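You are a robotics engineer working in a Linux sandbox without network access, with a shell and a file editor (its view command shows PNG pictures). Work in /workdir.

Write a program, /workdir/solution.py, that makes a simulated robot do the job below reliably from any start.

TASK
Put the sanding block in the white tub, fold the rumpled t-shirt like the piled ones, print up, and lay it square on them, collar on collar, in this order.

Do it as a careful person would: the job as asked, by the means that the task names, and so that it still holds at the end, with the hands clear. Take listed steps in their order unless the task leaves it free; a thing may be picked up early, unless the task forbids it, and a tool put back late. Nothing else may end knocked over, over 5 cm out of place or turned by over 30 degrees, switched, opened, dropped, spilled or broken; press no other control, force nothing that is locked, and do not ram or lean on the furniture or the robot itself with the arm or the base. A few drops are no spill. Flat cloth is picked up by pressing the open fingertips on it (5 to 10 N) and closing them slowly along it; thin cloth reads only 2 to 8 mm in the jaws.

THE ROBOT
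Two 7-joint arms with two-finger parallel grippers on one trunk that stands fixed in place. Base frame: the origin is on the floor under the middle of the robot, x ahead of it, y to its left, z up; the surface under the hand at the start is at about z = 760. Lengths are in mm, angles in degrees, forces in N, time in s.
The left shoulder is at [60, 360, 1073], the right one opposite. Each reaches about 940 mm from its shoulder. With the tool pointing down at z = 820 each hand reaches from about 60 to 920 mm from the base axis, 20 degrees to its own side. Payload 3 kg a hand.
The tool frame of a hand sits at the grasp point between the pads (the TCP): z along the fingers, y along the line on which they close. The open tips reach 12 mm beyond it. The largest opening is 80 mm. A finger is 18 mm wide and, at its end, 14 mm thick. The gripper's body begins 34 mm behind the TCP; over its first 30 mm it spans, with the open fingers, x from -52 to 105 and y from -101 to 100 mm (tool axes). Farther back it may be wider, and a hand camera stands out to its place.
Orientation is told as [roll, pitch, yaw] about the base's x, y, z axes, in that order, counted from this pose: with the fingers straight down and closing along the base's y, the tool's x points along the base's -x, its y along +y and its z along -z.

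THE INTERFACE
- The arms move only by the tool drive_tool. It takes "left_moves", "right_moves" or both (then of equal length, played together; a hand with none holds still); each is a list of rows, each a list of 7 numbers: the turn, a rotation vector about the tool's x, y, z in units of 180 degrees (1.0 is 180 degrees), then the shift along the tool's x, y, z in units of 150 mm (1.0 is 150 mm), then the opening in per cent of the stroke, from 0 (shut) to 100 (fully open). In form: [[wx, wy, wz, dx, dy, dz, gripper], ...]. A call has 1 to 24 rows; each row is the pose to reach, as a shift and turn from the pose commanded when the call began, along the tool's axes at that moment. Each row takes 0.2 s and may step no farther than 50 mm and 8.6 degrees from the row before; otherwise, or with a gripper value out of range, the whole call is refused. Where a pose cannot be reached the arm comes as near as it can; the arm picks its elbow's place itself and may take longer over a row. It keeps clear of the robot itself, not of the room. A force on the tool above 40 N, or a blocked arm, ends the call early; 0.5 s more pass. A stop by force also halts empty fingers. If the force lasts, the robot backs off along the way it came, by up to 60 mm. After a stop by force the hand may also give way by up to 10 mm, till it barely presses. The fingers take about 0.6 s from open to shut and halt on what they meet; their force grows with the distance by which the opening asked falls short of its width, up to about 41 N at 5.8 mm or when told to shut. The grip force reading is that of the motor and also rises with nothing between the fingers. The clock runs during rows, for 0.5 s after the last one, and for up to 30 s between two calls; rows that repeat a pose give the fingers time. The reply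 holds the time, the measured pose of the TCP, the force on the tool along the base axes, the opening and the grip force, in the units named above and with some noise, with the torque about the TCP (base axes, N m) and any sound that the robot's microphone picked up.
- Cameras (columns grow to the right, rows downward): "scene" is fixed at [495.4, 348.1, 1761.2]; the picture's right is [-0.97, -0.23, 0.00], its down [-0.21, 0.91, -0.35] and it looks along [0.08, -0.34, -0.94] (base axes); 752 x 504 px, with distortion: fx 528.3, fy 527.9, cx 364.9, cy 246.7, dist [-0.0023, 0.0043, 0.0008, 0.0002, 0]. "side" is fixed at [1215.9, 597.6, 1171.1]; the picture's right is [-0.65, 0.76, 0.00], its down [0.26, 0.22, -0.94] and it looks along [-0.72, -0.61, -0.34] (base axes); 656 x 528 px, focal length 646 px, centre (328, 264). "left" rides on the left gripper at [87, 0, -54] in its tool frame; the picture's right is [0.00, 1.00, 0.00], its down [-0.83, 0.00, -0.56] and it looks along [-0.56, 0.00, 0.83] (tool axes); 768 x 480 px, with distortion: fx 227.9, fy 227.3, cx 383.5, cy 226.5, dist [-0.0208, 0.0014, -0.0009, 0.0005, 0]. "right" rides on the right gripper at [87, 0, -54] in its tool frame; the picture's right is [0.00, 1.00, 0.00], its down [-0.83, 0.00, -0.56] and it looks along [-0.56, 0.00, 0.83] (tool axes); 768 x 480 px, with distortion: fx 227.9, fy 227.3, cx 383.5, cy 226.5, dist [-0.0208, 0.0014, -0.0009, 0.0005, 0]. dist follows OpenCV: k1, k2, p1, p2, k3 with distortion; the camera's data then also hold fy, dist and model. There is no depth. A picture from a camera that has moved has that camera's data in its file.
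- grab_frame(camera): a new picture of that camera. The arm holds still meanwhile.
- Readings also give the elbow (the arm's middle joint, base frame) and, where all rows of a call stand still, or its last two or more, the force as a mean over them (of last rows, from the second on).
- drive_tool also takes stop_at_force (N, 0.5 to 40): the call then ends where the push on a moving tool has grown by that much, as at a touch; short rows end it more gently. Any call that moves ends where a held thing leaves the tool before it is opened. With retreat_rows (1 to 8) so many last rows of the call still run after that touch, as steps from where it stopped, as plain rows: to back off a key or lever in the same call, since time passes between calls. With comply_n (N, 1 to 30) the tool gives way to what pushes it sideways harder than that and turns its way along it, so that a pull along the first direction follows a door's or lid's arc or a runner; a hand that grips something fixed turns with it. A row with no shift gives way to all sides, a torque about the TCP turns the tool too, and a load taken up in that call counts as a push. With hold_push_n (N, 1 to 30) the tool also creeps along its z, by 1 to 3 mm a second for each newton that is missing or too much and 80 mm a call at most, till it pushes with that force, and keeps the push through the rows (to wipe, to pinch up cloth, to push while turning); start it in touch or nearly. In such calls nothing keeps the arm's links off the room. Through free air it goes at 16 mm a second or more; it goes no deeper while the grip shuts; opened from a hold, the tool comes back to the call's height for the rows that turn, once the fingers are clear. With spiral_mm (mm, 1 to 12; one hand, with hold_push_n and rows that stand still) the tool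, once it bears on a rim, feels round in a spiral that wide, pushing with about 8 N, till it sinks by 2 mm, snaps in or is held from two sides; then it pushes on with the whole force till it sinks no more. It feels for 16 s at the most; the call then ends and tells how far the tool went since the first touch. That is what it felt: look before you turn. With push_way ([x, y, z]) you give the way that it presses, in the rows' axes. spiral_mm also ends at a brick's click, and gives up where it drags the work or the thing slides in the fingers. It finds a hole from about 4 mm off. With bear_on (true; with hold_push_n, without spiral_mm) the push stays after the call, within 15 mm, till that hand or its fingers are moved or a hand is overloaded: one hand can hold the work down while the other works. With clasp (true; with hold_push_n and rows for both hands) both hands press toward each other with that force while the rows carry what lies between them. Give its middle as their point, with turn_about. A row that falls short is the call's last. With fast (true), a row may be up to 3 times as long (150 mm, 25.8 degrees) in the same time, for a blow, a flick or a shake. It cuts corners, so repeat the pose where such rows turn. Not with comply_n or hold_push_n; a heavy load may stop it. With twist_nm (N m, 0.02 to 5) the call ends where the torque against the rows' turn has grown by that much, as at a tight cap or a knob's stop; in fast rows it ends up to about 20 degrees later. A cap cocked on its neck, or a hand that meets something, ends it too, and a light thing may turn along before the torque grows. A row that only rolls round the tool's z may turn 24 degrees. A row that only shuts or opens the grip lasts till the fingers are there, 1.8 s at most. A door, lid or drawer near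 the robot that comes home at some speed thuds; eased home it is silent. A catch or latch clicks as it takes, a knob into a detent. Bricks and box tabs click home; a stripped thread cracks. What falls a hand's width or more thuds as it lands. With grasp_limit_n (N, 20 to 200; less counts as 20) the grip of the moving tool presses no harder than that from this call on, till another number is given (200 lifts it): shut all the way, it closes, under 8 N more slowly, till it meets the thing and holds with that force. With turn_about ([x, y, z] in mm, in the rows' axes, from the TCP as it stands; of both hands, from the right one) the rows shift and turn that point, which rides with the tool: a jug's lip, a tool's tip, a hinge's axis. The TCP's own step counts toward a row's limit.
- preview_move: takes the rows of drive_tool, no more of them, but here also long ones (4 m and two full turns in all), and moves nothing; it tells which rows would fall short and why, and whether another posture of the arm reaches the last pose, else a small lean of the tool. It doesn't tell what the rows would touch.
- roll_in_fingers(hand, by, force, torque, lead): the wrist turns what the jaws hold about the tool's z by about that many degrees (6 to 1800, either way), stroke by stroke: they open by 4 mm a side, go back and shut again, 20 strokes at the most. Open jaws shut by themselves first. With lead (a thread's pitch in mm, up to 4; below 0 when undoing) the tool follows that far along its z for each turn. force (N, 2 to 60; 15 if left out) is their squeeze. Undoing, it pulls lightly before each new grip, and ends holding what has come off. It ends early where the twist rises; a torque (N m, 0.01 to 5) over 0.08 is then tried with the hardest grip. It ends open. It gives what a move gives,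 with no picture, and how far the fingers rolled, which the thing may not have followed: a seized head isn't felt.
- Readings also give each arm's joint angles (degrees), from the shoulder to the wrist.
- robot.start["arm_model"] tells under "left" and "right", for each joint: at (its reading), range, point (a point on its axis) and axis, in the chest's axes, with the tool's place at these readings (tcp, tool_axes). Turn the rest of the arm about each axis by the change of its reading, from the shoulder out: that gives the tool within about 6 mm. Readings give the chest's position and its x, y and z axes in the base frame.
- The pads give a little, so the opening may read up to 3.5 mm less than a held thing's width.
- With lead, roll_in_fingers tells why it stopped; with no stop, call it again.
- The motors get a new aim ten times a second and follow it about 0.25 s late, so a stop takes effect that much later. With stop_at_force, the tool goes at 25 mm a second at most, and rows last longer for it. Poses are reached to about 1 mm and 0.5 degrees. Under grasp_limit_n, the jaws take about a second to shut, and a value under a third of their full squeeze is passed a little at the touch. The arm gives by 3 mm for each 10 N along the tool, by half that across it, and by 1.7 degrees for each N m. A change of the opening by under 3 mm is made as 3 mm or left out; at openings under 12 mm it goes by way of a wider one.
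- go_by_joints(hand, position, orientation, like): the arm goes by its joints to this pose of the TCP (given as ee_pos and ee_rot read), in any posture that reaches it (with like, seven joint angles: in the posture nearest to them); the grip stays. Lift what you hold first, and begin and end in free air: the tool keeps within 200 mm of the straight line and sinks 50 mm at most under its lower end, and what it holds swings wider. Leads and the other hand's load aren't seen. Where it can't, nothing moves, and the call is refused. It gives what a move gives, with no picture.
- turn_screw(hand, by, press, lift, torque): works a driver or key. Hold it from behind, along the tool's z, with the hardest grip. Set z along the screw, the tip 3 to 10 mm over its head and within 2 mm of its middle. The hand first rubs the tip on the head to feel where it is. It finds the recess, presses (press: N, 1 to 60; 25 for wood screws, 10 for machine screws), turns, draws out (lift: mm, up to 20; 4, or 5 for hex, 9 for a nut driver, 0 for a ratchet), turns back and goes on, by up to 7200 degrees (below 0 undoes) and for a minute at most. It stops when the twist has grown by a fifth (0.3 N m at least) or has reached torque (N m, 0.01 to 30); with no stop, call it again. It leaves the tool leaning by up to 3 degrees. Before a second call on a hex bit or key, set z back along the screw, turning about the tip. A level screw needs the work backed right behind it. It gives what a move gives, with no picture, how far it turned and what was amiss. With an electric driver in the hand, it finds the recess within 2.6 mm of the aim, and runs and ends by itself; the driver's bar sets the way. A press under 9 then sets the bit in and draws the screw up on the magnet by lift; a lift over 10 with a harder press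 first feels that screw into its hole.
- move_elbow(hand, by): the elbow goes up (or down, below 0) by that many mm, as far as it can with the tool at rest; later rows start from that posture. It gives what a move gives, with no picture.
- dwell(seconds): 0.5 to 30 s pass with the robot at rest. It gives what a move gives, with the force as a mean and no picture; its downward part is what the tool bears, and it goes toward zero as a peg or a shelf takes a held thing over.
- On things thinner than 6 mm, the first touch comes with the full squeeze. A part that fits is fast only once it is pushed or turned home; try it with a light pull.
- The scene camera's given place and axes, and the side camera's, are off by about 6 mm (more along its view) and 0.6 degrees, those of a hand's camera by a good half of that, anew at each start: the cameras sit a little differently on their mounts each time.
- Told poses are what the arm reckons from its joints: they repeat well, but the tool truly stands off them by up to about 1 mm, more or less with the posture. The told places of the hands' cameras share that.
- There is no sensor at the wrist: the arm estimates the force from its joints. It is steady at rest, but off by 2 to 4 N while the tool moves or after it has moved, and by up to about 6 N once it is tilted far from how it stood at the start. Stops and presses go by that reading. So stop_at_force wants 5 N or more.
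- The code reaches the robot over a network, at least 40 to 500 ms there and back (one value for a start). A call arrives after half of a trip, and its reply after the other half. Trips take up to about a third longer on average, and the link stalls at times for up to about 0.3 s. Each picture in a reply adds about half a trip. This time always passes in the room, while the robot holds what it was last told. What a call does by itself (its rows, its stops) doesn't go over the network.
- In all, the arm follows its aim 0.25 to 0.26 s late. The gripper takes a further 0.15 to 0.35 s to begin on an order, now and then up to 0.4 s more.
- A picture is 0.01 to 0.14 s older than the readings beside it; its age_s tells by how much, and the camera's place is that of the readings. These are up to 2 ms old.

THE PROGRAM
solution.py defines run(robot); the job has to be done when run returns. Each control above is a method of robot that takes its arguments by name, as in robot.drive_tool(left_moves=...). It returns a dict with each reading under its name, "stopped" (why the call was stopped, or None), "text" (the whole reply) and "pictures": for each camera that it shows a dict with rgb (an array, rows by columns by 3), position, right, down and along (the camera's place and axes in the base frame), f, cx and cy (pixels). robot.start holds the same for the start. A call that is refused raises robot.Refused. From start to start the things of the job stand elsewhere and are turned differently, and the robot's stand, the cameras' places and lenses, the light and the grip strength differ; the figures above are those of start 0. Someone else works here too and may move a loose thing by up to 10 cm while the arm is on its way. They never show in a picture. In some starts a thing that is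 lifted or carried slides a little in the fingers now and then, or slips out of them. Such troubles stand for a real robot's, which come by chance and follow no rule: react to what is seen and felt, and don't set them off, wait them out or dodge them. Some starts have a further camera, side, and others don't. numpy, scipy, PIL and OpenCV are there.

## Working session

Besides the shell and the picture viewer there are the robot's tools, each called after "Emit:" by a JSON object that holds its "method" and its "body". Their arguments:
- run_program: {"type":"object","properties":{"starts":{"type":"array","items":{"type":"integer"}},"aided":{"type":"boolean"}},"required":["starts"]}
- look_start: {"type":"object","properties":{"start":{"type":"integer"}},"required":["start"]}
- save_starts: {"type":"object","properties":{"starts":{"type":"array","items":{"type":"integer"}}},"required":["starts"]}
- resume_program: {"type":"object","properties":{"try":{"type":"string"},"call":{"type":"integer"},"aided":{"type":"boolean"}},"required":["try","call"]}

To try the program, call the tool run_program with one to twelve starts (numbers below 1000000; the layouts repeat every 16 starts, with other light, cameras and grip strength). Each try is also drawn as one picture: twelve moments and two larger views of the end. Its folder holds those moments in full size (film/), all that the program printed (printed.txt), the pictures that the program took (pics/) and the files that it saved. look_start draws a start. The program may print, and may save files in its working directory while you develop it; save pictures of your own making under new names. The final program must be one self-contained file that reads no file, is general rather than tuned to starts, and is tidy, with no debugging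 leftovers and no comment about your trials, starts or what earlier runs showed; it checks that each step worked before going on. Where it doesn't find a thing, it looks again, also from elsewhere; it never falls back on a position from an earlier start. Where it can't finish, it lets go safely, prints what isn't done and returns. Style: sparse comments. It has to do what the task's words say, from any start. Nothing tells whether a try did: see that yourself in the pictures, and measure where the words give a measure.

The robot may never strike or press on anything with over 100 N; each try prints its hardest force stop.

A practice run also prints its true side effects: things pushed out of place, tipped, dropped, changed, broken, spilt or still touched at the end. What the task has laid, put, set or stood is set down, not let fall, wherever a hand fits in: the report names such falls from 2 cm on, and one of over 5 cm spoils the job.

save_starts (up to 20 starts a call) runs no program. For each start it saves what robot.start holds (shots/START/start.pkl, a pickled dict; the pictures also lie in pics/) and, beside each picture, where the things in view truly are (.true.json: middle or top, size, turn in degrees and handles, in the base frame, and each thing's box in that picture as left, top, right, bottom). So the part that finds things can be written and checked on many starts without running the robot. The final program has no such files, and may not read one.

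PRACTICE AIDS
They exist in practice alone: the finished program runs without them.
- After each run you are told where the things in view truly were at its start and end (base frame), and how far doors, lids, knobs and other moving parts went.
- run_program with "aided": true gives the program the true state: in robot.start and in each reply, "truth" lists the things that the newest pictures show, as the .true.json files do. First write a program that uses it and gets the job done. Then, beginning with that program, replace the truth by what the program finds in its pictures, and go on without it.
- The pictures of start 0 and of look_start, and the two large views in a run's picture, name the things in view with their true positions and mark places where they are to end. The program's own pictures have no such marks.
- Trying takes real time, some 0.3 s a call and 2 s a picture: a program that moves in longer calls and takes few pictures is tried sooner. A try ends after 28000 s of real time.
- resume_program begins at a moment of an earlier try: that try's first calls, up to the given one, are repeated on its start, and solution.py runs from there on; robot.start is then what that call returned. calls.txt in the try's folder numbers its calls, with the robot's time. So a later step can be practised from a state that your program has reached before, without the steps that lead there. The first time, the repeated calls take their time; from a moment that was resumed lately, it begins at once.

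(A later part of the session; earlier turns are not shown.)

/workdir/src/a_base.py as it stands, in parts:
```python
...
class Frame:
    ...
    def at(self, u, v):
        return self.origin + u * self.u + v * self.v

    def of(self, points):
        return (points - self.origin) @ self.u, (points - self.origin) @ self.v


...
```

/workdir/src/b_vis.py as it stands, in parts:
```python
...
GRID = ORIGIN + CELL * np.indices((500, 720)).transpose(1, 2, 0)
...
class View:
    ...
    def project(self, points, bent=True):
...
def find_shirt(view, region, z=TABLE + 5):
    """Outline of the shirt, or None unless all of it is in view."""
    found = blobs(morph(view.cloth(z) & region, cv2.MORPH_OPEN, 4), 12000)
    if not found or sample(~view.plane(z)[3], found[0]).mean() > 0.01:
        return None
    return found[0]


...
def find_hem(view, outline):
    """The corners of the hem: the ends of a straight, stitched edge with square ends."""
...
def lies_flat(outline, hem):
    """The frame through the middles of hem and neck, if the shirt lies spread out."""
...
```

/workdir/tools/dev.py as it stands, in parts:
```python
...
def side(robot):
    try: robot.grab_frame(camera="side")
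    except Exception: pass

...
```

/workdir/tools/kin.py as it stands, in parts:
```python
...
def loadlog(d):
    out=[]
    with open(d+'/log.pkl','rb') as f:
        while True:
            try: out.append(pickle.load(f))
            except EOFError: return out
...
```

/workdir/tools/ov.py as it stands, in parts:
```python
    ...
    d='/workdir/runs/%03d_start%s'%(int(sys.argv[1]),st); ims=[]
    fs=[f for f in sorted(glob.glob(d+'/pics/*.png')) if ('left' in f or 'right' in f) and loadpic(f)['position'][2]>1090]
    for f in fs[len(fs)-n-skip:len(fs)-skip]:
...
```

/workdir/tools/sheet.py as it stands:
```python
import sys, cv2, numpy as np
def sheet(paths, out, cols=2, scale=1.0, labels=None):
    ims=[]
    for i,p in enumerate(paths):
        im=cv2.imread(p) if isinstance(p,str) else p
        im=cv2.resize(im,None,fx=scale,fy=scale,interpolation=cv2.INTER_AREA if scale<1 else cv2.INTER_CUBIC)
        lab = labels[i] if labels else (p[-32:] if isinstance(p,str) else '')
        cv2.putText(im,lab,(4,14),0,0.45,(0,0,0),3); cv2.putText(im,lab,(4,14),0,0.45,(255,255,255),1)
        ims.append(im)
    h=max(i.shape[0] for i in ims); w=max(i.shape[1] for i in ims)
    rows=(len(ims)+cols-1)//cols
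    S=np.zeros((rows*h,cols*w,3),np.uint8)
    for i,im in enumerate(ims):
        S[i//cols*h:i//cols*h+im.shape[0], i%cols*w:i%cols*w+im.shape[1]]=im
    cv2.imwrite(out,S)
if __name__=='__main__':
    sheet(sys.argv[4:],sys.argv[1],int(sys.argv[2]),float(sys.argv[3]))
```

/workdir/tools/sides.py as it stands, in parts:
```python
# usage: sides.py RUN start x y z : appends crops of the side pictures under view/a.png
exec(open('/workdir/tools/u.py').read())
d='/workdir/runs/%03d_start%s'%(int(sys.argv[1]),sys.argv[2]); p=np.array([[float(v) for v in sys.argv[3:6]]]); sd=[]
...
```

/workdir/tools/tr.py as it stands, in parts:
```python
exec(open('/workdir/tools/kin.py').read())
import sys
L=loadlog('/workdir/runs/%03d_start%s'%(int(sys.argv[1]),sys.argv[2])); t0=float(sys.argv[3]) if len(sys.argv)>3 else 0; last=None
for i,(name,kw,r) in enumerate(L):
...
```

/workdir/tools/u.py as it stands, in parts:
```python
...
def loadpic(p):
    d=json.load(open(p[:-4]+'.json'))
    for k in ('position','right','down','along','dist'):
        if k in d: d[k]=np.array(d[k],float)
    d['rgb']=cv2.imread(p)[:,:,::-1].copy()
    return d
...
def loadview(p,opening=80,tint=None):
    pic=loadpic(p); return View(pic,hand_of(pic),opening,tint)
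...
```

Emit:
{"method": "run_program", "body": {"starts": [0,2,5,9,13,15], "aided": true}}

```text
start 0: the program ran to its end; ended at 313 s after 147 calls; force stops 0; side effects: none; picture: runs/035_start0/film.png
truly, at the start (base frame, mm): sanding block middle [602.0, -239.0, 774.0], turned -116.0 degrees; shirt tub top [816.0, 253.0, 764.0], turned -90.0 degrees; yellow t-shirt middle [502.0, 30.0, 792.0], its own corners (two of the hem, then the upper outer ends) [[423.0, 34.0, 761.0], [496.0, 34.0, 761.0], [540.0, -74.0, 761.0], [456.0, 112.0, 761.0]], the middle of its top edge [583.0, -2.0, 765.0], 20% lying open; folded yellow t-shirt middle [519.0, 337.0, 800.0], turned -92.0 degrees; folded yellow t-shirt middle [518.0, 326.0, 779.0], turned -94.0 degrees; shirt pile board middle [518.0, 332.0, 764.0], turned -93.0 degrees; drying box door middle [901.0, -226.0, 887.0], turned to 0.0 degrees (shut 0.0, open 110.0); drying box plug middle [820.0, -598.0, 920.0], turned 180.0 degrees; drying box knob middle [894.0, -404.0, 840.0], turned to -35.0 degrees (shut -35.0, open 35.0); white tub middle [816.0, 253.0, 800.0], turned -90.0 degrees; paint cup middle [820.0, 450.0, 790.0], turned -90.0 degrees; drying box cord middle [871.0, -540.0, 791.0]
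truly, at the end (base frame, mm): sanding block middle [840.0, 253.0, 778.0], turned -179.0 degrees; shirt tub top [816.0, 253.0, 764.0], turned -90.0 degrees; yellow t-shirt middle [514.0, 351.0, 821.0], its own corners (two of the hem, then the upper outer ends) [[624.0, 435.0, 791.0], [608.0, 298.0, 822.0], [516.0, 289.0, 824.0], [525.0, 412.0, 823.0]], the middle of its top edge [625.0, 360.0, 812.0], 29% lying open; folded yellow t-shirt middle [519.0, 337.0, 800.0], turned -92.0 degrees; folded yellow t-shirt middle [518.0, 326.0, 779.0], turned -94.0 degrees; shirt pile board middle [518.0, 332.0, 764.0], turned -93.0 degrees; white tub middle [816.0, 253.0, 800.0], turned -90.0 degrees; paint cup middle [820.0, 450.0, 790.0], turned -90.0 degrees
truly, parts that move: drying box door turns from 0 (shut) to 110 (open) degrees: 0 at the start, 0 to 0 on the way, 0 at the end; drying box knob turns from -35 (shut) to 35 (open) degrees: -35 at the start, -35 to -35 on the way, -35 at the end; press screw turns from 0 (shut) to 1620 (open) degrees: 0 at the start, 0 to 0 on the way, 0 at the end; kitchen scale tare button slides from 0 (shut) to 2 (open) mm: -0 at the start, -0 to -0 on the way, -0 at the end; press ram slides from 0 (shut) to 36 (open) mm: 0 at the start, 0 to 0 on the way, 0 at the end; press plate slides from 0 (shut) to 14 (open) mm: -0 at the start, -0 to -0 on the way, -0 at the end
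block: the fingers did not close on the block

start 2: the program ran to its end; ended at 253 s after 125 calls; force stops 0; side effects: none; picture: runs/035_start2/film.png
truly, at the start (base frame, mm): sanding block middle [482.0, -246.0, 774.0], turned -100.0 degrees; shirt tub top [663.0, 292.0, 764.0], turned -92.0 degrees; yellow t-shirt middle [377.0, 70.0, 792.0], its own corners (two of the hem, then the upper outer ends) [[298.0, 68.0, 761.0], [371.0, 74.0, 761.0], [423.0, -30.0, 761.0], [325.0, 149.0, 761.0]], the middle of its top edge [460.0, 45.0, 765.0], 21% lying open; folded yellow t-shirt middle [369.0, 390.0, 800.0], turned -89.0 degrees; white tub middle [663.0, 292.0, 800.0], turned -92.0 degrees; folded yellow t-shirt middle [369.0, 382.0, 779.0], turned -92.0 degrees; drying box door middle [751.0, -176.0, 887.0], turned to 0.0 degrees (shut 0.0, open 110.0); shirt pile board middle [368.0, 385.0, 764.0], turned -91.0 degrees; paint cup middle [670.0, 500.0, 790.0], turned -90.0 degrees; drying box knob middle [744.0, -354.0, 840.0], turned to -35.0 degrees (shut -35.0, open 35.0); bead jar lid middle [820.0, 510.0, 847.0], turned -90.0 degrees
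truly, at the end (base frame, mm): sanding block middle [692.0, 297.0, 778.0], turned -1.0 degrees; shirt tub top [663.0, 292.0, 764.0], turned -92.0 degrees; yellow t-shirt middle [351.0, 391.0, 824.0], its own corners (two of the hem, then the upper outer ends) [[452.0, 471.0, 818.0], [451.0, 341.0, 823.0], [365.0, 296.0, 817.0], [340.0, 441.0, 825.0]], the middle of its top edge [467.0, 382.0, 812.0], 29% lying open; folded yellow t-shirt middle [370.0, 390.0, 800.0], turned -89.0 degrees; folded yellow t-shirt middle [369.0, 382.0, 779.0], turned -92.0 degrees; shirt pile board middle [368.0, 385.0, 764.0], turned -91.0 degrees; 34 mm flat brush middle [428.0, 802.0, 774.0], turned -155.0 degrees; white tub middle [663.0, 292.0, 800.0], turned -92.0 degrees; paint cup middle [670.0, 500.0, 790.0], turned -90.0 degrees; glue bowl middle [670.0, 615.0, 780.0], turned -90.0 degrees
truly, parts that move: drying box door turns from 0 (shut) to 110 (open) degrees: 0 at the start, 0 to 0 on the way, 0 at the end; drying box knob turns from -35 (shut) to 35 (open) degrees: -35 at the start, -35 to -35 on the way, -35 at the end; press screw turns from 0 (shut) to 1620 (open) degrees: 0 at the start, 0 to 0 on the way, 0 at the end; kitchen scale tare button slides from 0 (shut) to 2 (open) mm: -0 at the start, -0 to -0 on the way, -0 at the end; press ram slides from 0 (shut) to 36 (open) mm: 0 at the start, 0 to 0 on the way, 0 at the end; press plate slides from 0 (shut) to 14 (open) mm: -0 at the start, -0 to -0 on the way, -0 at the end; drying box fan turns from 0 (shut) to 360 (open) degrees: 0 at the start, 0 to 0 on the way, 0 at the end
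FAILED Refused('it found no way there; nothing moved')

start 5: the program ran to its end; ended at 186 s after 89 calls; force stops 0; side effects: shirt is still touched; picture: runs/035_start5/film.png
truly, at the start (base frame, mm): sanding block middle [478.0, -350.0, 774.0], turned -111.0 degrees; shirt tub top [650.0, 198.0, 764.0], turned -88.0 degrees; yellow t-shirt middle [345.0, -44.0, 792.0], its own corners (two of the hem, then the upper outer ends) [[274.0, -79.0, 761.0], [337.0, -43.0, 761.0], [429.0, -116.0, 761.0], [265.0, 5.0, 761.0]], the middle of its top edge [431.0, -32.0, 765.0], 20% lying open; drying box door middle [751.0, -276.0, 887.0], turned to 0.0 degrees (shut 0.0, open 110.0); drying box knob middle [744.0, -454.0, 840.0], turned to -35.0 degrees (shut -35.0, open 35.0); white tub middle [650.0, 198.0, 800.0], turned -88.0 degrees; press screw middle [970.0, 119.0, 963.0], turned to 0.0 degrees (shut 0.0, open 1620.0); drying box plug middle [670.0, -648.0, 920.0], turned 180.0 degrees; press ram middle [970.0, 100.0, 861.0], slid to 0.0 (shut 0.0, open 36.0); drying box cord middle [721.0, -590.0, 791.0]; press plate middle [970.0, 100.0, 829.0], slid to -0.0 (shut 0.0, open 14.0); bead jar lid middle [820.0, 410.0, 847.0], turned -90.0 degrees; paint cup middle [670.0, 400.0, 790.0], turned -90.0 degrees; folded yellow t-shirt middle [369.0, 226.0, 800.0], turned -87.0 degrees
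truly, at the end (base frame, mm): sanding block middle [674.0, 202.0, 778.0], turned -178.0 degrees; shirt tub top [650.0, 198.0, 764.0], turned -88.0 degrees; yellow t-shirt middle [402.0, -181.0, 766.0], its own corners (two of the hem, then the upper outer ends) [[628.0, -43.0, 762.0], [618.0, -246.0, 769.0], [323.0, -256.0, 784.0], [302.0, -50.0, 761.0]], the middle of its top edge [211.0, -206.0, 762.0], 71% lying open; white tub middle [650.0, 198.0, 800.0], turned -88.0 degrees; folded yellow t-shirt middle [370.0, 219.0, 779.0], turned -90.0 degrees; shirt pile board middle [368.0, 221.0, 764.0], turned -88.0 degrees; folded yellow t-shirt middle [369.0, 226.0, 800.0], turned -87.0 degrees; drying box door middle [751.0, -276.0, 887.0], turned to 0.0 degrees (shut 0.0, open 110.0); press plate middle [970.0, 100.0, 829.0], slid to -0.0 (shut 0.0, open 14.0); drying box knob middle [744.0, -454.0, 840.0], turned to -35.0 degrees (shut -35.0, open 35.0)
truly, parts that move: drying box door turns from 0 (shut) to 110 (open) degrees: 0 at the start, 0 to 0 on the way, 0 at the end; drying box knob turns from -35 (shut) to 35 (open) degrees: -35 at the start, -35 to -35 on the way, -35 at the end; press screw turns from 0 (shut) to 1620 (open) degrees: 0 at the start, 0 to 0 on the way, 0 at the end; press ram slides from 0 (shut) to 36 (open) mm: 0 at the start, 0 to 0 on the way, 0 at the end; press plate slides from 0 (shut) to 14 (open) mm: -0 at the start, -0 to -0 on the way, -0 at the end; drying box fan turns from 0 (shut) to 360 (open) degrees: 0 at the start, 0 to 0 on the way, 0 at the end
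FAILED Trouble('a pinch took no cloth')

start 9: the program ran to its end; ended at 313 s after 140 calls; force stops 0; side effects: none; picture: runs/035_start9/film.png
truly, at the start (base frame, mm): sanding block middle [620.0, -261.0, 774.0], turned -91.0 degrees; shirt tub top [758.0, 199.0, 764.0], turned -89.0 degrees; yellow t-shirt middle [433.0, -14.0, 792.0], its own corners (two of the hem, then the upper outer ends) [[354.0, -15.0, 761.0], [427.0, -10.0, 761.0], [479.0, -114.0, 761.0], [382.0, 65.0, 761.0]], the middle of its top edge [516.0, -40.0, 765.0], 20% lying open; folded yellow t-shirt middle [474.0, 224.0, 800.0], turned -88.0 degrees; white tub middle [758.0, 199.0, 800.0], turned -89.0 degrees; folded yellow t-shirt middle [473.0, 216.0, 779.0], turned -90.0 degrees; shirt pile board middle [472.0, 219.0, 764.0], turned -89.0 degrees; paint cup middle [770.0, 400.0, 790.0], turned -90.0 degrees; bead jar lid middle [920.0, 410.0, 847.0], turned -90.0 degrees; glue bowl middle [770.0, 515.0, 780.0], turned -90.0 degrees; bead jar middle [920.0, 410.0, 805.0], turned -90.0 degrees; drying box door middle [851.0, -276.0, 887.0], turned to 0.0 degrees (shut 0.0, open 110.0)
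truly, at the end (base frame, mm): sanding block middle [789.0, 206.0, 778.0], turned 5.0 degrees; shirt tub top [758.0, 199.0, 764.0], turned -89.0 degrees; yellow t-shirt middle [466.0, 227.0, 821.0], its own corners (two of the hem, then the upper outer ends) [[554.0, 315.0, 813.0], [555.0, 166.0, 817.0], [494.0, 168.0, 823.0], [473.0, 335.0, 793.0]], the middle of its top edge [589.0, 232.0, 810.0], 32% lying open; folded yellow t-shirt middle [474.0, 224.0, 800.0], turned -88.0 degrees; folded yellow t-shirt middle [473.0, 216.0, 779.0], turned -90.0 degrees; shirt pile board middle [472.0, 219.0, 764.0], turned -89.0 degrees; white tub middle [758.0, 199.0, 800.0], turned -89.0 degrees; paint cup middle [770.0, 400.0, 790.0], turned -90.0 degrees
truly, parts that move: drying box door turns from 0 (shut) to 110 (open) degrees: 0 at the start, 0 to 0 on the way, 0 at the end; drying box knob turns from -35 (shut) to 35 (open) degrees: -35 at the start, -35 to -35 on the way, -35 at the end; press screw turns from 0 (shut) to 1620 (open) degrees: 0 at the start, 0 to 0 on the way, 0 at the end; kitchen scale tare button slides from 0 (shut) to 2 (open) mm: -0 at the start, -0 to -0 on the way, -0 at the end; press ram slides from 0 (shut) to 36 (open) mm: 0 at the start, 0 to 0 on the way, 0 at the end; press plate slides from 0 (shut) to 14 (open) mm: -0 at the start, -0 to -0 on the way, -0 at the end; drying box fan turns from 0 (shut) to 360 (open) degrees: 0 at the start, 0 to 0 on the way, 0 at the end

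start 13: the program ran to its end; ended at 132 s after 70 calls; force stops 0; side effects: none; picture: runs/035_start13/film.png
truly, at the start (base frame, mm): sanding block middle [696.0, -160.0, 774.0], turned 127.0 degrees; shirt tub top [845.0, 305.0, 764.0], turned -90.0 degrees; yellow t-shirt middle [543.0, 49.0, 792.0], its own corners (two of the hem, then the upper outer ends) [[469.0, 21.0, 761.0], [536.0, 50.0, 761.0], [619.0, -31.0, 761.0], [468.0, 107.0, 761.0]], the middle of its top edge [630.0, 52.0, 765.0], 20% lying open; folded yellow t-shirt middle [567.0, 382.0, 800.0], turned -87.0 degrees; folded yellow t-shirt middle [568.0, 375.0, 779.0], turned -89.0 degrees; shirt pile board middle [566.0, 377.0, 764.0], turned -88.0 degrees; drying box door middle [951.0, -176.0, 887.0], turned to 0.0 degrees (shut 0.0, open 110.0); drying box knob middle [944.0, -354.0, 840.0], turned to -35.0 degrees (shut -35.0, open 35.0)
truly, at the end (base frame, mm): sanding block middle [871.0, 309.0, 778.0], turned 179.0 degrees; shirt tub top [845.0, 305.0, 764.0], turned -90.0 degrees; yellow t-shirt middle [585.0, -83.0, 767.0], its own corners (two of the hem, then the upper outer ends) [[814.0, 50.0, 770.0], [792.0, -124.0, 782.0], [496.0, -145.0, 793.0], [504.0, 82.0, 761.0]], the middle of its top edge [387.0, -114.0, 762.0], 71% lying open; folded yellow t-shirt middle [567.0, 382.0, 800.0], turned -87.0 degrees; drying box door middle [951.0, -176.0, 887.0], turned to 0.0 degrees (shut 0.0, open 110.0); folded yellow t-shirt middle [568.0, 375.0, 779.0], turned -89.0 degrees; shirt pile board middle [566.0, 377.0, 764.0], turned -88.0 degrees
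truly, parts that move: drying box door turns from 0 (shut) to 110 (open) degrees: 0 at the start, 0 to 0 on the way, 0 at the end; drying box knob turns from -35 (shut) to 35 (open) degrees: -35 at the start, -35 to -35 on the way, -35 at the end; kitchen scale tare button slides from 0 (shut) to 2 (open) mm: -0 at the start, -0 to -0 on the way, -0 at the end; press plate slides from 0 (shut) to 14 (open) mm: -0 at the start, -0 to -0 on the way, -0 at the end; press screw turns from 0 (shut) to 1620 (open) degrees: 0 at the start, 0 to 0 on the way, 0 at the end
FAILED Blocked('the hands cannot get there')

start 15: the program ran to its end; ended at 326 s after 169 calls; force stops 0; side effects: none; picture: runs/035_start15/film.png
truly, at the start (base frame, mm): sanding block middle [493.0, -201.0, 774.0], turned -29.0 degrees; shirt tub top [646.0, 295.0, 764.0], turned -87.0 degrees; yellow t-shirt middle [332.0, 82.0, 792.0], its own corners (two of the hem, then the upper outer ends) [[258.0, 54.0, 761.0], [325.0, 83.0, 761.0], [409.0, 2.0, 761.0], [257.0, 139.0, 761.0]], the middle of its top edge [419.0, 85.0, 765.0], 21% lying open; drying box door middle [751.0, -176.0, 887.0], turned to 0.0 degrees (shut 0.0, open 110.0); white tub middle [646.0, 295.0, 800.0], turned -87.0 degrees; folded yellow t-shirt middle [364.0, 362.0, 800.0], turned -91.0 degrees; drying box knob middle [744.0, -354.0, 840.0], turned to -35.0 degrees (shut -35.0, open 35.0); folded yellow t-shirt middle [362.0, 352.0, 779.0], turned -93.0 degrees; shirt pile board middle [362.0, 357.0, 764.0], turned -92.0 degrees; paint cup middle [670.0, 500.0, 790.0], turned -90.0 degrees; drying box plug middle [670.0, -548.0, 920.0], turned 180.0 degrees; bead jar lid middle [820.0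, 510.0, 847.0], turned -90.0 degrees; drying box cord middle [721.0, -490.0, 791.0]; glue bowl middle [670.0, 615.0, 780.0], turned -90.0 degrees; bead jar middle [820.0, 510.0, 805.0], turned -90.0 degrees
truly, at the end (base frame, mm): sanding block middle [670.0, 300.0, 778.0], turned 3.0 degrees; shirt tub top [646.0, 295.0, 764.0], turned -87.0 degrees; yellow t-shirt middle [345.0, 366.0, 822.0], its own corners (two of the hem, then the upper outer ends) [[443.0, 450.0, 817.0], [431.0, 285.0, 822.0], [367.0, 309.0, 825.0], [365.0, 424.0, 822.0]], the middle of its top edge [461.0, 376.0, 812.0], 29% lying open; folded yellow t-shirt middle [364.0, 362.0, 800.0], turned -91.0 degrees; folded yellow t-shirt middle [362.0, 352.0, 779.0], turned -93.0 degrees; shirt pile board middle [362.0, 357.0, 764.0], turned -92.0 degrees; drying box plug middle [670.0, -548.0, 920.0], turned 180.0 degrees; white tub middle [646.0, 295.0, 800.0], turned -87.0 degrees; paint cup middle [670.0, 500.0, 790.0], turned -90.0 degrees
truly, parts that move: drying box door turns from 0 (shut) to 110 (open) degrees: 0 at the start, 0 to 0 on the way, 0 at the end; drying box knob turns from -35 (shut) to 35 (open) degrees: -35 at the start, -35 to -35 on the way, -35 at the end; press screw turns from 0 (shut) to 1620 (open) degrees: 0 at the start, 0 to 0 on the way, 0 at the end; kitchen scale tare button slides from 0 (shut) to 2 (open) mm: -0 at the start, -0 to -0 on the way, -0 at the end; press plate slides from 0 (shut) to 14 (open) mm: -0 at the start, -0 to -0 on the way, -0 at the end; press ram slides from 0 (shut) to 36 (open) mm: 0 at the start, 0 to 0 on the way, 0 at the end
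spreading: a move was stopped: stopped in row 4 (right hand): the arm was blocked; the commanded pose is now the measured one
```

```bash
cd /workdir; for s in 0 2 5 9 13 15; do echo "== $s"; grep -v '^  ' runs/035_start$s/dev.txt | tail -n +4 | cut -c1-330; done; python3 tools/ov.py 35 0,2,9,15 4 170
```

```text
== 0
[25] block [[650, -172], 60] close [[650, -167], 241]
[40] block gripped l[649,-167,778,61,0,0] w52.4
tubfit 0.92 [45] tub close [[813, 252], 91]
[50] block down stopped in row 1 (left hand):  l[837,253,782,1,0,0] w52.4
hemcost 7.2 [63] lay_out None None
l off 0.00 r off 0.31 [76] pinched l[451,112,778,23,0,0] w4.0 r[543,-79,777,162,0,0] w2.2
[87] taut 435 the force on the tool changed  l[550,55,1201,0,0,0] w3.7 r[550,-380,1200,0,0,0] w2.2
hemcost 0.1 flat? len 261 skew -6 body 133..232 sh -1000 [100] lay_out [[728, -278], [699, 29]] None
l off 0.09 r off 0.02 [116] pinched l[686,16,775,66,0,0] w3.4 r[712,-267,775,6,0,0] w2.5
hemcost -1.0 flat? len 423 skew -2 body 155..165 sh 184 [142] lay_out [[770, -310], [765, -3]] 3
l off 0.14 r off 0.05 [155] pinched l[426,-338,776,3,0,0] w3.1 r[750,-304,775,3,0,0] w2.8
[158] folded l[420,-223,789,3,0,0] w2.8 r[744,-202,779,3,0,0] w2.8
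[167] edge [101, 101, 103, 104, 105, 104, 105, 106, 106, 107, 106, 106, 106, 105, 105, 106, 106, 107, 104, 101] [423, -3]
{r 24>0} {r 16>-10} l off 0.09 r off 0.02 [183] pinched l[736,-18,775,2,0,0] w3.7 r[428,16,775,3,0,0] w3.7
[187] folded l[740,-106,780,3,-7,-10] w3.7 r[434,-143,790,3,0,0] w3.4
[198] edge [82, 83, 84, 85, 88, 89, 88, 89, 89, 89, 89, 88, 89, 88, 89, 90, 91, 91, 88, 85] [423, 11]
[209] patted None l[511,-168,816,3,0,0] w71.9
{m13} {l 25>-22} l off 0.09 r off 0.06 [228] pinched l[773,-95,778,-222,-15,-13] w3.7 r[765,-233,776,93,0,4] w3.1
[236] folded l[388,-111,811,-222,-15,-1] w3.7 r[406,-250,810,93,0,0] w3.1
{l 44>0} [250] pile [[513, 339], -3]
[254] packet 218 215 429 [88, -101]
TRUE {'corners':[[557,-258,786],[546,-74,771],[334,-95,769],[352,-265,773]],'top_z':798,'own_corners':[[339,-135,737],[352,-210,765],[476,-228,772],[452,-114,778]],'neck':[361,-164,762]}
l off 0.00 r off 0.00 [265] pinched l[534,-102,782,-87,0,5] w6.5 r[545,-246,779,93,0,5] w6.5
[278] laid l[458,414,844,-93,0,0] w5.9 r[451,271,844,87,1,0] w6.5
{l 103>0} [307] patted None l[551,381,868,-3,0,0] w28.8
TRUE {'corners':[[613,263,830],[624,435,791],[423,439,829],[422,252,823]],'top_z':842,'own_corners':[[624,435,791],[608,298,822],[516,289,824],[525,412,823]],'neck':[625,360,812]}
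== 2
tubfit 0.94 [17] tub close [[664, 296], 90]
[23] block down stopped in row 1 (left hand):  l[687,297,781,-1,0,0] w52.4
hemcost 7.1 [33] lay_out None None
{r -7>0} {l 22>-10} l off 0.00 r off 0.00 [52] pinched l[320,152,778,27,0,0] w3.8 r[426,-29,777,167,0,0] w4.3
[62] taut 413 the force on the tool changed  l[393,100,1200,0,0,0] w3.6 r[393,-312,1201,1,0,0] w2.7
hemcost 0.7 flat? len 259 skew -7 body 125..244 sh -1000 [80] lay_out [[558, -240], [531, 72]] None
{r 4>10} l off 0.05 r off 0.02 [94] pinched l[517,58,776,50,0,0] w2.3 r[542,-228,775,5,0,0] w3.9
hemcost -0.8 flat? len 435 skew -2 body 154..161 sh 178 [114] lay_out [[621, -267], [623, 45]] 1
l off 0.11 r off 0.01 [125] pinched l[263,-282,776,1,0,0] w2.9 r[602,-258,775,1,0,0] w3.1
[128] folded l[260,-175,789,2,0,0] w2.8 r[598,-157,782,2,0,0] w3.2
[137] edge [92, 94, 94, 93, 94, 96, 97, 99, 100, 101, 101, 101, 100, 103, 109, 111, 110, 102, 97, 97] [432, -7]
{r 34>-22} l off 0.03 r off 0.04 [152] pinched l[594,26,776,1,0,0] w2.9 r[279,54,776,2,0,0] w2.9
[155] folded l[596,-59,779,1,0,0] w2.8 r[283,-78,790,1,0,0] w2.7
[165] edge [96, 96, 95, 93, 94, 99, 97, 100, 100, 101, 101, 101, 100, 101, 103, 104, 104, 100, 97, 92] [432, -3]
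{r 2>10} {r -12>0} [179] patted None l[367,-118,817,2,0,0] w71.8
{l 28>0} l off 0.04 r off 0.06 [200] pinched l[612,-37,778,-74,-12,0] w8.0 r[620,-170,777,107,-12,1] w3.0
[207] folded l[250,-42,810,-74,-15,0] w3.8 r[249,-179,810,107,0,16] w3.0
{l 64>0} [218] pile [[365, 390], -1]
[222] packet 220 220 432 [103, -95]
TRUE {'corners':[[408,-211,778],[406,-24,774],[198,-28,771],[225,-216,766]],'top_z':803,'own_corners':[[195,-70,760],[197,-133,761],[306,-211,783],[338,-65,771]],'neck':[216,-128,762]}
{m16} {l -0>22} l off 0.00 r off 0.00 [236] pinched l[388,-37,780,-89,0,5] w7.1 r[392,-191,781,91,0,5] w7.5
[248] laid l[308,469,844,-91,0,12] w7.0 r[305,315,845,89,0,0] w7.4
{l -60>-22} Traceback (most recent call last):
Refused: it found no way there; nothing moved

== 5
[22] block down stopped in row 1 (right hand): r[343,-220,777,-65,0,0] w52.5
[32] block [[341, -221], 117] close [[340, -210], 117]
[37] block gripped l[339,-211,777,-63,0,0] w52.5
tubfit 0.94 [42] tub close [[638, 200], 92]
[47] block down stopped in row 1 (left hand):  l[662,201,781,2,0,0] w52.5
hemcost 7.8 [59] lay_out None None
{m20} {l -4>-22} {l 24>0} l off 0.00 r off 0.06 [75] pinched l[261,0,778,40,0,0] w3.3 r[433,-114,777,197,0,0] w3.0
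[87] taut 405 the force on the tool changed  l[402,-3,1201,0,0,0] w3.3 r[402,-408,1200,0,0,0] w3.0
hemcost 0.4 flat? len 247 skew -1 body 143..215 sh -1000 [104] lay_out [[557, -348], [549, -41]] None
l off 0.02 r off 0.05 [118] pinched l[535,-54,775,61,0,0] w3.7 r[542,-336,774,2,0,0] w3.0
{r 27>0} hemcost 0.2 flat? len 426 skew 0 body 146..159 sh 175 [141] lay_out [[632, -342], [622, -56]] 2
l off 0.07 r off 0.03 [154] pinched l[286,-380,775,2,0,0] w4.4 r[607,-343,775,2,0,0] w2.2
[157] folded l[282,-256,789,2,0,0] w4.1 r[603,-249,781,2,0,0] w2.2
[172] edge [94, 96, 95, 97, 98, 99, 99, 100, 100, 99, 98, 98, 97, 98, 98, 99, 99, 100, 99, 99] [423, -5]
{r 30>-22} l off 0.10 r off 0.06 [186] pinched l[598,-67,776,2,0,0] w0.0 r[276,-37,776,2,0,0] w4.1
Traceback (most recent call last):
<run_path>.Trouble: a pinch took no cloth

== 9
[22] block down stopped in row 1 (right hand): r[410,-221,778,-59,0,0] w52.4
[34] block [[411, -226], 305] close [[412, -219], 116]
[39] block gripped l[411,-219,779,-64,0,0] w53.3
tubfit 0.92 [45] tub close [[757, 205], 92]
[51] block down stopped in row 1 (left hand):  l[781,205,783,2,0,0] w53.3
[65] lay_out None None
{m19} l off 0.00 r off 0.00 [81] pinched l[382,63,778,-107,11,-4] w5.0 r[484,-117,776,-29,0,0] w3.1
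[90] taut 416 the force on the tool changed  l[509,2,1198,0,-1,0] w4.0 r[510,-414,1199,0,0,0] w3.1
hemcost 1.0 flat? len 294 skew -23 body 66..254 sh -1000 [105] lay_out [[670, -318], [622, -26]] None
l off 0.09 r off 0.01 [121] pinched l[611,-41,775,54,0,-1] w3.7 r[654,-307,774,9,0,0] w3.1
hemcost -0.6 flat? len 425 skew -0 body 146..160 sh 163 [148] lay_out [[738, -346], [736, -48]] 0
l off 0.04 r off 0.01 [161] pinched l[396,-377,776,-15,-3,-10] w3.7 r[714,-339,774,1,0,0] w2.8
[165] folded l[394,-237,786,-15,0,0] w3.4 r[712,-248,778,0,0,0] w2.8
{l 34>0} [177] edge [97, 96, 98, 100, 100, 102, 102, 102, 102, 102, 102, 101, 99, 99, 99, 101, 99, 99, 99, 97] [422, -6]
{r 14>-22} l off 0.14 r off 0.05 [191] pinched l[712,-69,775,0,0,0] w3.1 r[387,-52,776,0,0,0] w2.8
[194] folded l[712,-134,781,0,-6,-7] w3.1 r[385,-131,789,0,0,0] w2.5
[207] edge [72, 78, 82, 84, 84, 88, 88, 90, 90, 92, 95, 109, 109, 117, 127, 125, 107, 95, 93, 85] [420, 0]
[218] patted None l[482,-198,816,0,0,0] w71.9
{m18} l off 0.12 r off 0.05 [235] pinched l[739,-147,779,-60,-21,-8] w3.7 r[730,-275,776,105,-12,1] w3.1
[242] folded l[366,-145,811,-60,-15,0] w3.7 r[377,-276,809,106,1,0] w3.1
[252] pile [[468, 224], 0]
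{r 21>0} [259] packet 211 207 411 [109, -98]
TRUE {'corners':[[524,-293,776],[520,-100,769],[310,-142,763],[333,-283,765]],'top_z':809,'own_corners':[[310,-142,763],[327,-245,766],[435,-245,774],[439,-80,772]],'neck':[329,-194,762]}
l off 0.00 r off 0.00 [272] pinched l[514,-112,780,-90,0,5] w7.4 r[518,-273,780,90,0,5] w6.2
[284] laid l[409,305,844,-90,0,0] w7.4 r[410,142,843,90,0,0] w6.2
{l 28>0} [306] patted None l[503,269,869,0,0,0] w29.4
TRUE {'corners':[[589,142,815],[575,310,817],[370,307,824],[380,126,821]],'top_z':842,'own_corners':[[554,315,813],[555,166,817],[494,168,823],[473,335,793]],'neck':[589,232,810]}
== 13
tubfit 0.96 [17] tub close [[837, 309], 90]
[22] block down stopped in row 1 (left hand):  l[862,310,782,0,0,-12] w52.4
[33] lay_out None None
{r 16>0} l off 0.00 r off 0.00 [48] pinched l[459,106,778,33,0,0] w3.4 r[617,-26,777,192,0,0] w3.4
[60] taut 431  the force on the tool changed l[597,111,1200,0,0,0] w3.4 r[597,-319,1200,0,1,0] w3.0
hemcost 0.1 flat? len 247 skew -0 body 147..201 sh -1000 [72] lay_out [[759, -247], [723, 57]] None
l off 0.05 r off 0.02 [86] pinched l[711,42,775,37,0,0] w4.2 r[744,-236,775,7,0,0] w3.8
hemcost -0.2 flat? len 415 skew -3 body 149..155 sh 168 [107] lay_out [[794, -242], [800, 56]] 2
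{m10} {l 9>-10} l off 0.02 r off 0.03 [120] pinched l[471,-279,776,2,0,0] w3.0 r[778,-236,775,2,0,0] w3.0
[123] folded l[465,-148,788,2,0,0] w3.0 r[774,-144,779,2,0,0] w3.0
[131] edge [89, 90, 91, 92, 93, 93, 94, 95, 95, 96, 95, 96, 94, 97, 98, 97, 97, 98, 97, 94] [413, -13]
(pair [4, 9, 19]/17){m-1} (pair [4, 9, 19]/17){m-1} (pair [4, 9, 19]/17){m-1} (pair [4, 9, 19]/17){m-1} (pair [4, 9, 19]/17){m-1} (pair [5, 9, 19]/18){m-1} (pair [4, 9, 19]/17){m-1} (pair [4, 9, 19]/17){m-1} Traceback (most recent call last):
<run_path>.Blocked: the hands cannot get there

== 15
tubfit 0.93 [17] tub close [[639, 297], 93]
[22] block down stopped in row 1 (left hand):  l[664,298,780,3,0,0] w52.5
hemcost 7.2 [32] lay_out None None
{m18} {r -4>0} {l 8>-22} l off 0.00 r off 0.00 [53] pinched l[246,140,779,-132,9,-8] w2.1 r[406,4,777,188,0,0] w4.5
[66] taut 510  the force on the tool changed l[393,143,1200,0,0,0] w1.8 r[393,-367,1200,0,0,0] w3.1
hemcost -0.1 flat? len 310 skew 29 body 73..273 sh -38 [79] lay_out [[499, -284], [569, 25]] None
{r -4>10} l off 0.04 r off 0.05 [90] pinched l[554,15,775,32,0,0] w3.1 r[488,-269,775,-13,0,0] w2.4
{r 3>10} hemcost 3.8 [104] lay_out None None
l off 0.00 r off 0.00 [117] pinched l[283,55,776,-21,0,0] w4.5 r[246,-322,778,3,-1,28] w3.1
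[124] taut 486  the force on the tool changed l[394,130,1199,0,0,0] w5.2 r[393,-356,1199,0,0,0] w3.1
hemcost -0.1 flat? len 284 skew 3 body 149..247 sh -1000 [136] lay_out [[545, -291], [575, 25]] None
{l -34>0} {l 24>0} l off 0.05 r off 0.04 [153] pinched l[561,12,775,40,0,-1] w3.8 r[532,-278,775,-5,0,0] w2.1
hemcost -0.8 flat? len 428 skew -0 body 152..166 sh 190 [173] lay_out [[614, -262], [614, 46]] 1
l off 0.11 r off 0.06 [184] pinched l[263,-290,776,1,0,0] w2.4 r[591,-254,775,1,0,0] w2.1
[187] folded l[260,-149,787,1,0,0] w2.4 r[590,-155,780,1,0,0] w2.1
[196] edge [96, 98, 98, 99, 101, 103, 103, 104, 106, 108, 108, 108, 107, 105, 105, 105, 105, 104, 104, 102] [428, -4]
{r 18>0} {r 21>-22} l off 0.05 r off 0.08 [209] pinched l[588,31,777,1,0,0] w3.8 r[275,64,774,1,0,0] w3.1
[211] folded l[588,-54,780,1,0,0] w3.8 r[277,-71,790,1,0,0] w3.1
[221] edge [96, 92, 90, 89, 91, 93, 93, 94, 94, 92, 92, 92, 91, 91, 91, 91, 90, 90, 88, 88] [427, 4]
{r -21>10} [232] patted None l[359,-110,816,1,0,0] w72.1
{r -11>0} {l 36>0} l off 0.06 r off 0.04 [249] pinched l[607,-30,777,-89,0,4] w3.8 r[612,-182,776,91,0,4] w2.4
[256] folded l[245,-35,809,-89,-15,0] w3.8 r[243,-186,810,91,0,19] w2.4
{l 61>0} [267] pile [[354, 360], -1]
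[270] packet 213 213 423 [90, -100]
TRUE {'corners':[[397,-211,770],[401,-17,771],[205,-31,786],[213,-196,765]],'top_z':810,'own_corners':[[194,-77,764],[198,-161,766],[314,-165,771],[302,-58,774]],'neck':[208,-108,762]}
{l 1>22} l off 0.00 r off 0.00 [284] pinched l[388,-42,781,-89,0,5] w8.4 r[390,-187,780,91,0,5] w7.7
[296] laid l[296,434,844,-91,0,18] w7.7 r[294,288,843,89,0,0] w7.0
(pair [2, 0, 15]/15){m-1} {l -65>-22} [321] patted None l[390,404,869,-1,0,0] w29.7
TRUE {'corners':[[465,289,824],[445,463,819],[249,455,834],[254,273,816]],'top_z':844,'own_corners':[[443,450,817],[431,285,822],[367,309,825],[365,424,822]],'neck':[461,376,812]}
```

View /workdir/view/a.png

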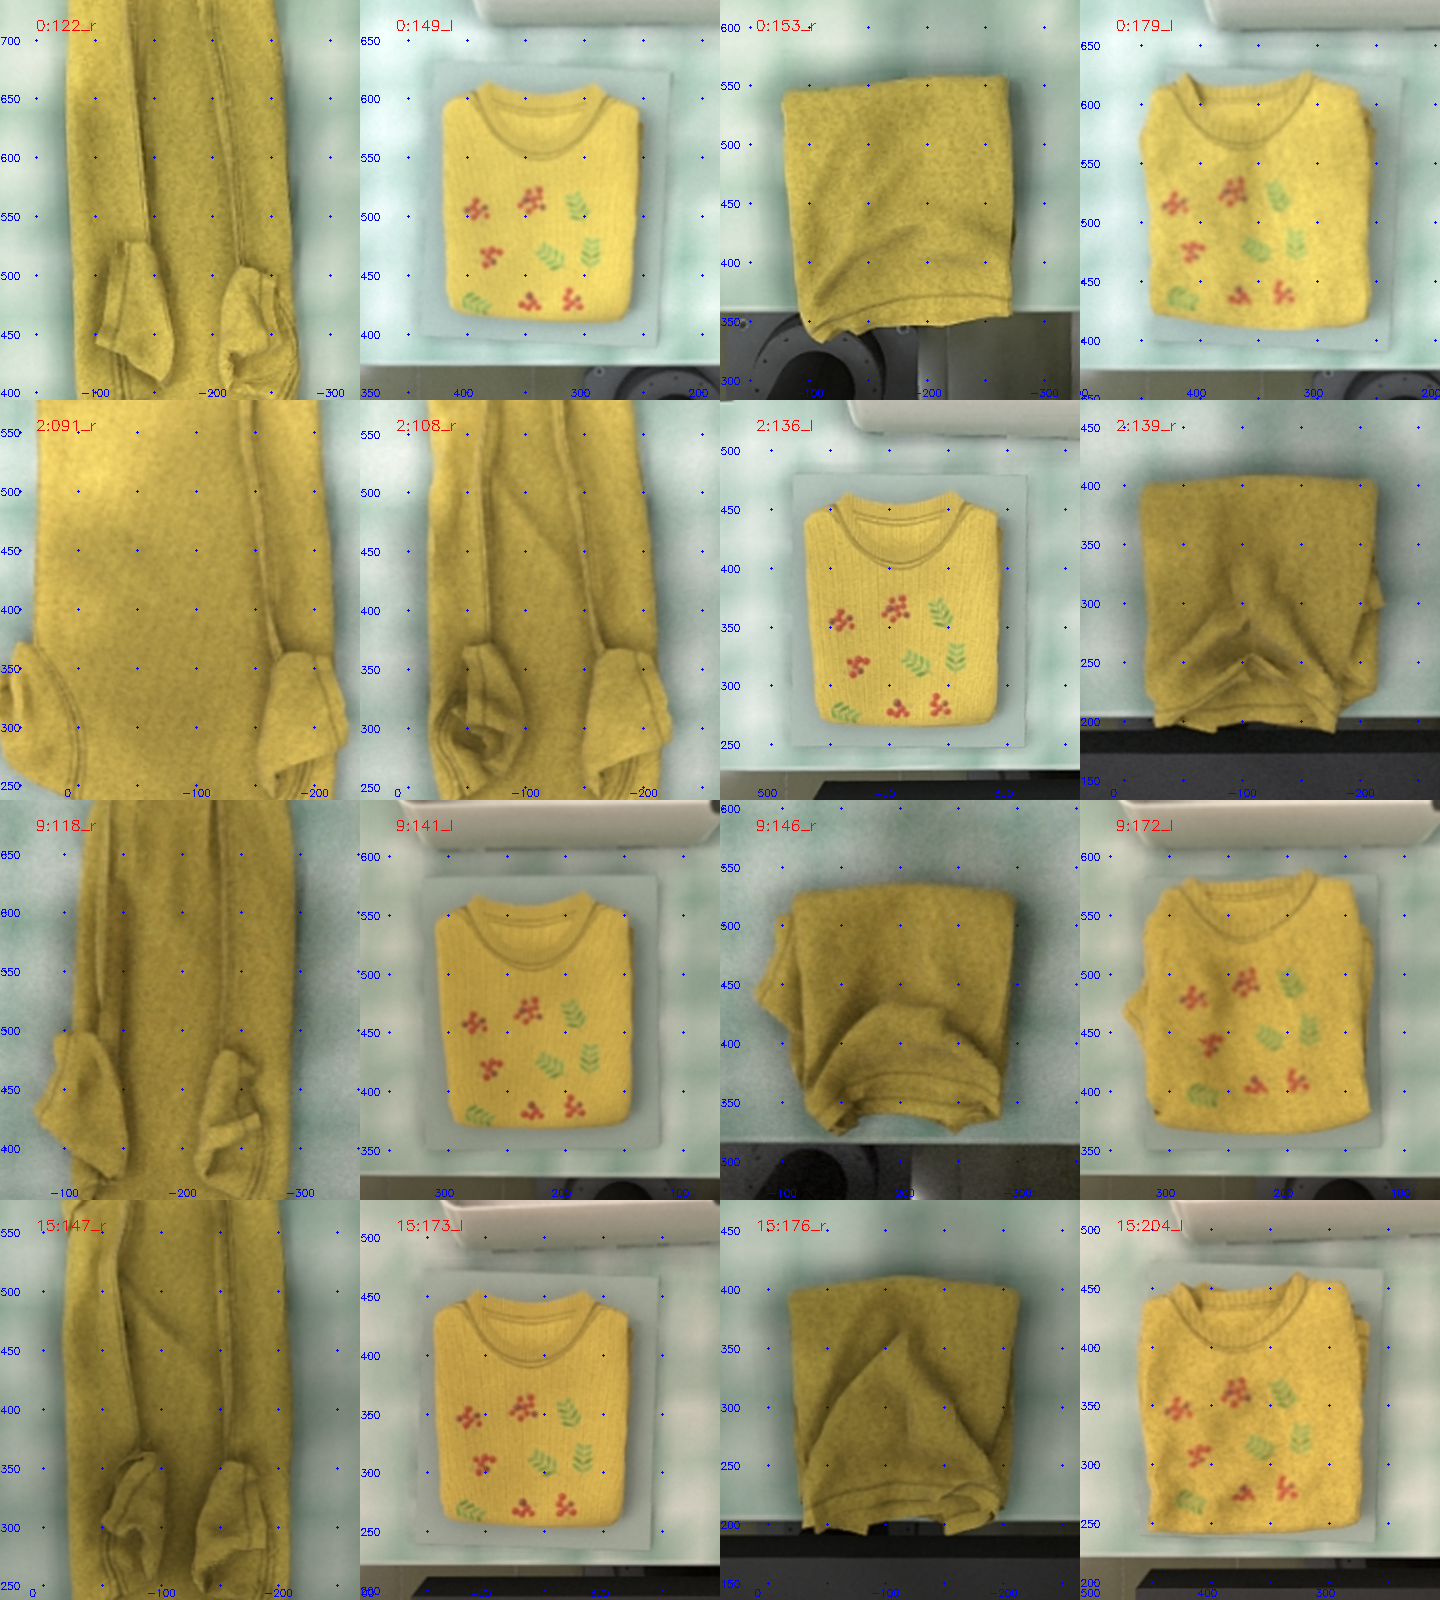

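```bash
cd /workdir && cat > tools/flat.py <<'E'
# usage: flat.py RUN starts [k ...]: the k-th overhead pictures from the one in which the shirt lies flat, in the shirt's frame, with the true corners
exec(open('/workdir/tools/u.py').read()); exec(open('/workdir/tools/kin.py').read())
log=lambda *a,**k:None
ks=[int(k) for k in sys.argv[3].split(',')] if len(sys.argv)>3 else [0]
u0=int(sys.argv[4]) if len(sys.argv)>4 else -15; S=float(sys.argv[5]) if len(sys.argv)>5 else 1.0
R=[]
for st in sys.argv[2].split(','):
    d='/workdir/runs/%03d_start%s'%(int(sys.argv[1]),st)
    fs=[f for f in sorted(glob.glob(d+'/pics/*.png')) if ('left' in f or 'right' in f)]
    L=[r for n,kw,r in loadlog(d) if n=='grab_frame' and kw['camera']!='side']; fs=[f for f in fs if not os.path.basename(f).startswith('000')]
    over=[(f,r) for f,r in zip(fs,L) if loadpic(f)['position'][2]>1090]
    frame=None
    for i,(f,r) in enumerate(over):
        try: v=loadview(f); o=find_shirt(v,GRID[...,1]<150); hem=o is not None and find_hem(v,o); frame=hem and lies_flat(o,hem)
        except Exception: continue
        if frame: break
    if not frame: print(st,'never flat'); continue
    for k in ks:
        if i+k>=len(over): continue
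        f,r=over[i+k]; v=loadview(f)
        U,V=np.meshgrid(np.arange(u0,450,1/S),np.arange(215,-215,-1/S),indexing='ij')
        P=frame.at(U[...,None],V[...,None]); uv=v.project(np.dstack([P,np.full(U.shape,768)])).astype(np.float32)
        im=cv2.remap(v.picture['rgb'][:,:,::-1].copy(),uv[...,0],uv[...,1],cv2.INTER_CUBIC)
        for a in range(0,450,50):
            for b in range(-200,201,50): cv2.drawMarker(im,(int((215-b)*S),int((a-u0)*S)),(255,0,0),0,3)
        for t in r.get('truth',[]):
            if t['name']=='yellow t-shirt':
                for c in t['own_corners']+[t['neck']]:
                    a,b=frame.of(np.array(c[:2])); cv2.circle(im,(int((215-b)*S),int((a-u0)*S)),3,(0,0,255) if c[2]>764 else (255,0,255),-1)
        cv2.putText(im,'%s+%d'%(st,k),(5,15),0,.5,(0,0,255),1); R.append(im)
per=min(len(R),int(1500/R[0].shape[1]))
while len(R)%per: R.append(R[0]*0)
cv2.imwrite('/workdir/view/a.png',np.vstack([np.hstack(R[i:i+per]) for i in range(0,len(R),per)]))
E
python3 tools/flat.py 35 0,2,5,9,13,15 0 170 1.15
```

```text
(no output)
```

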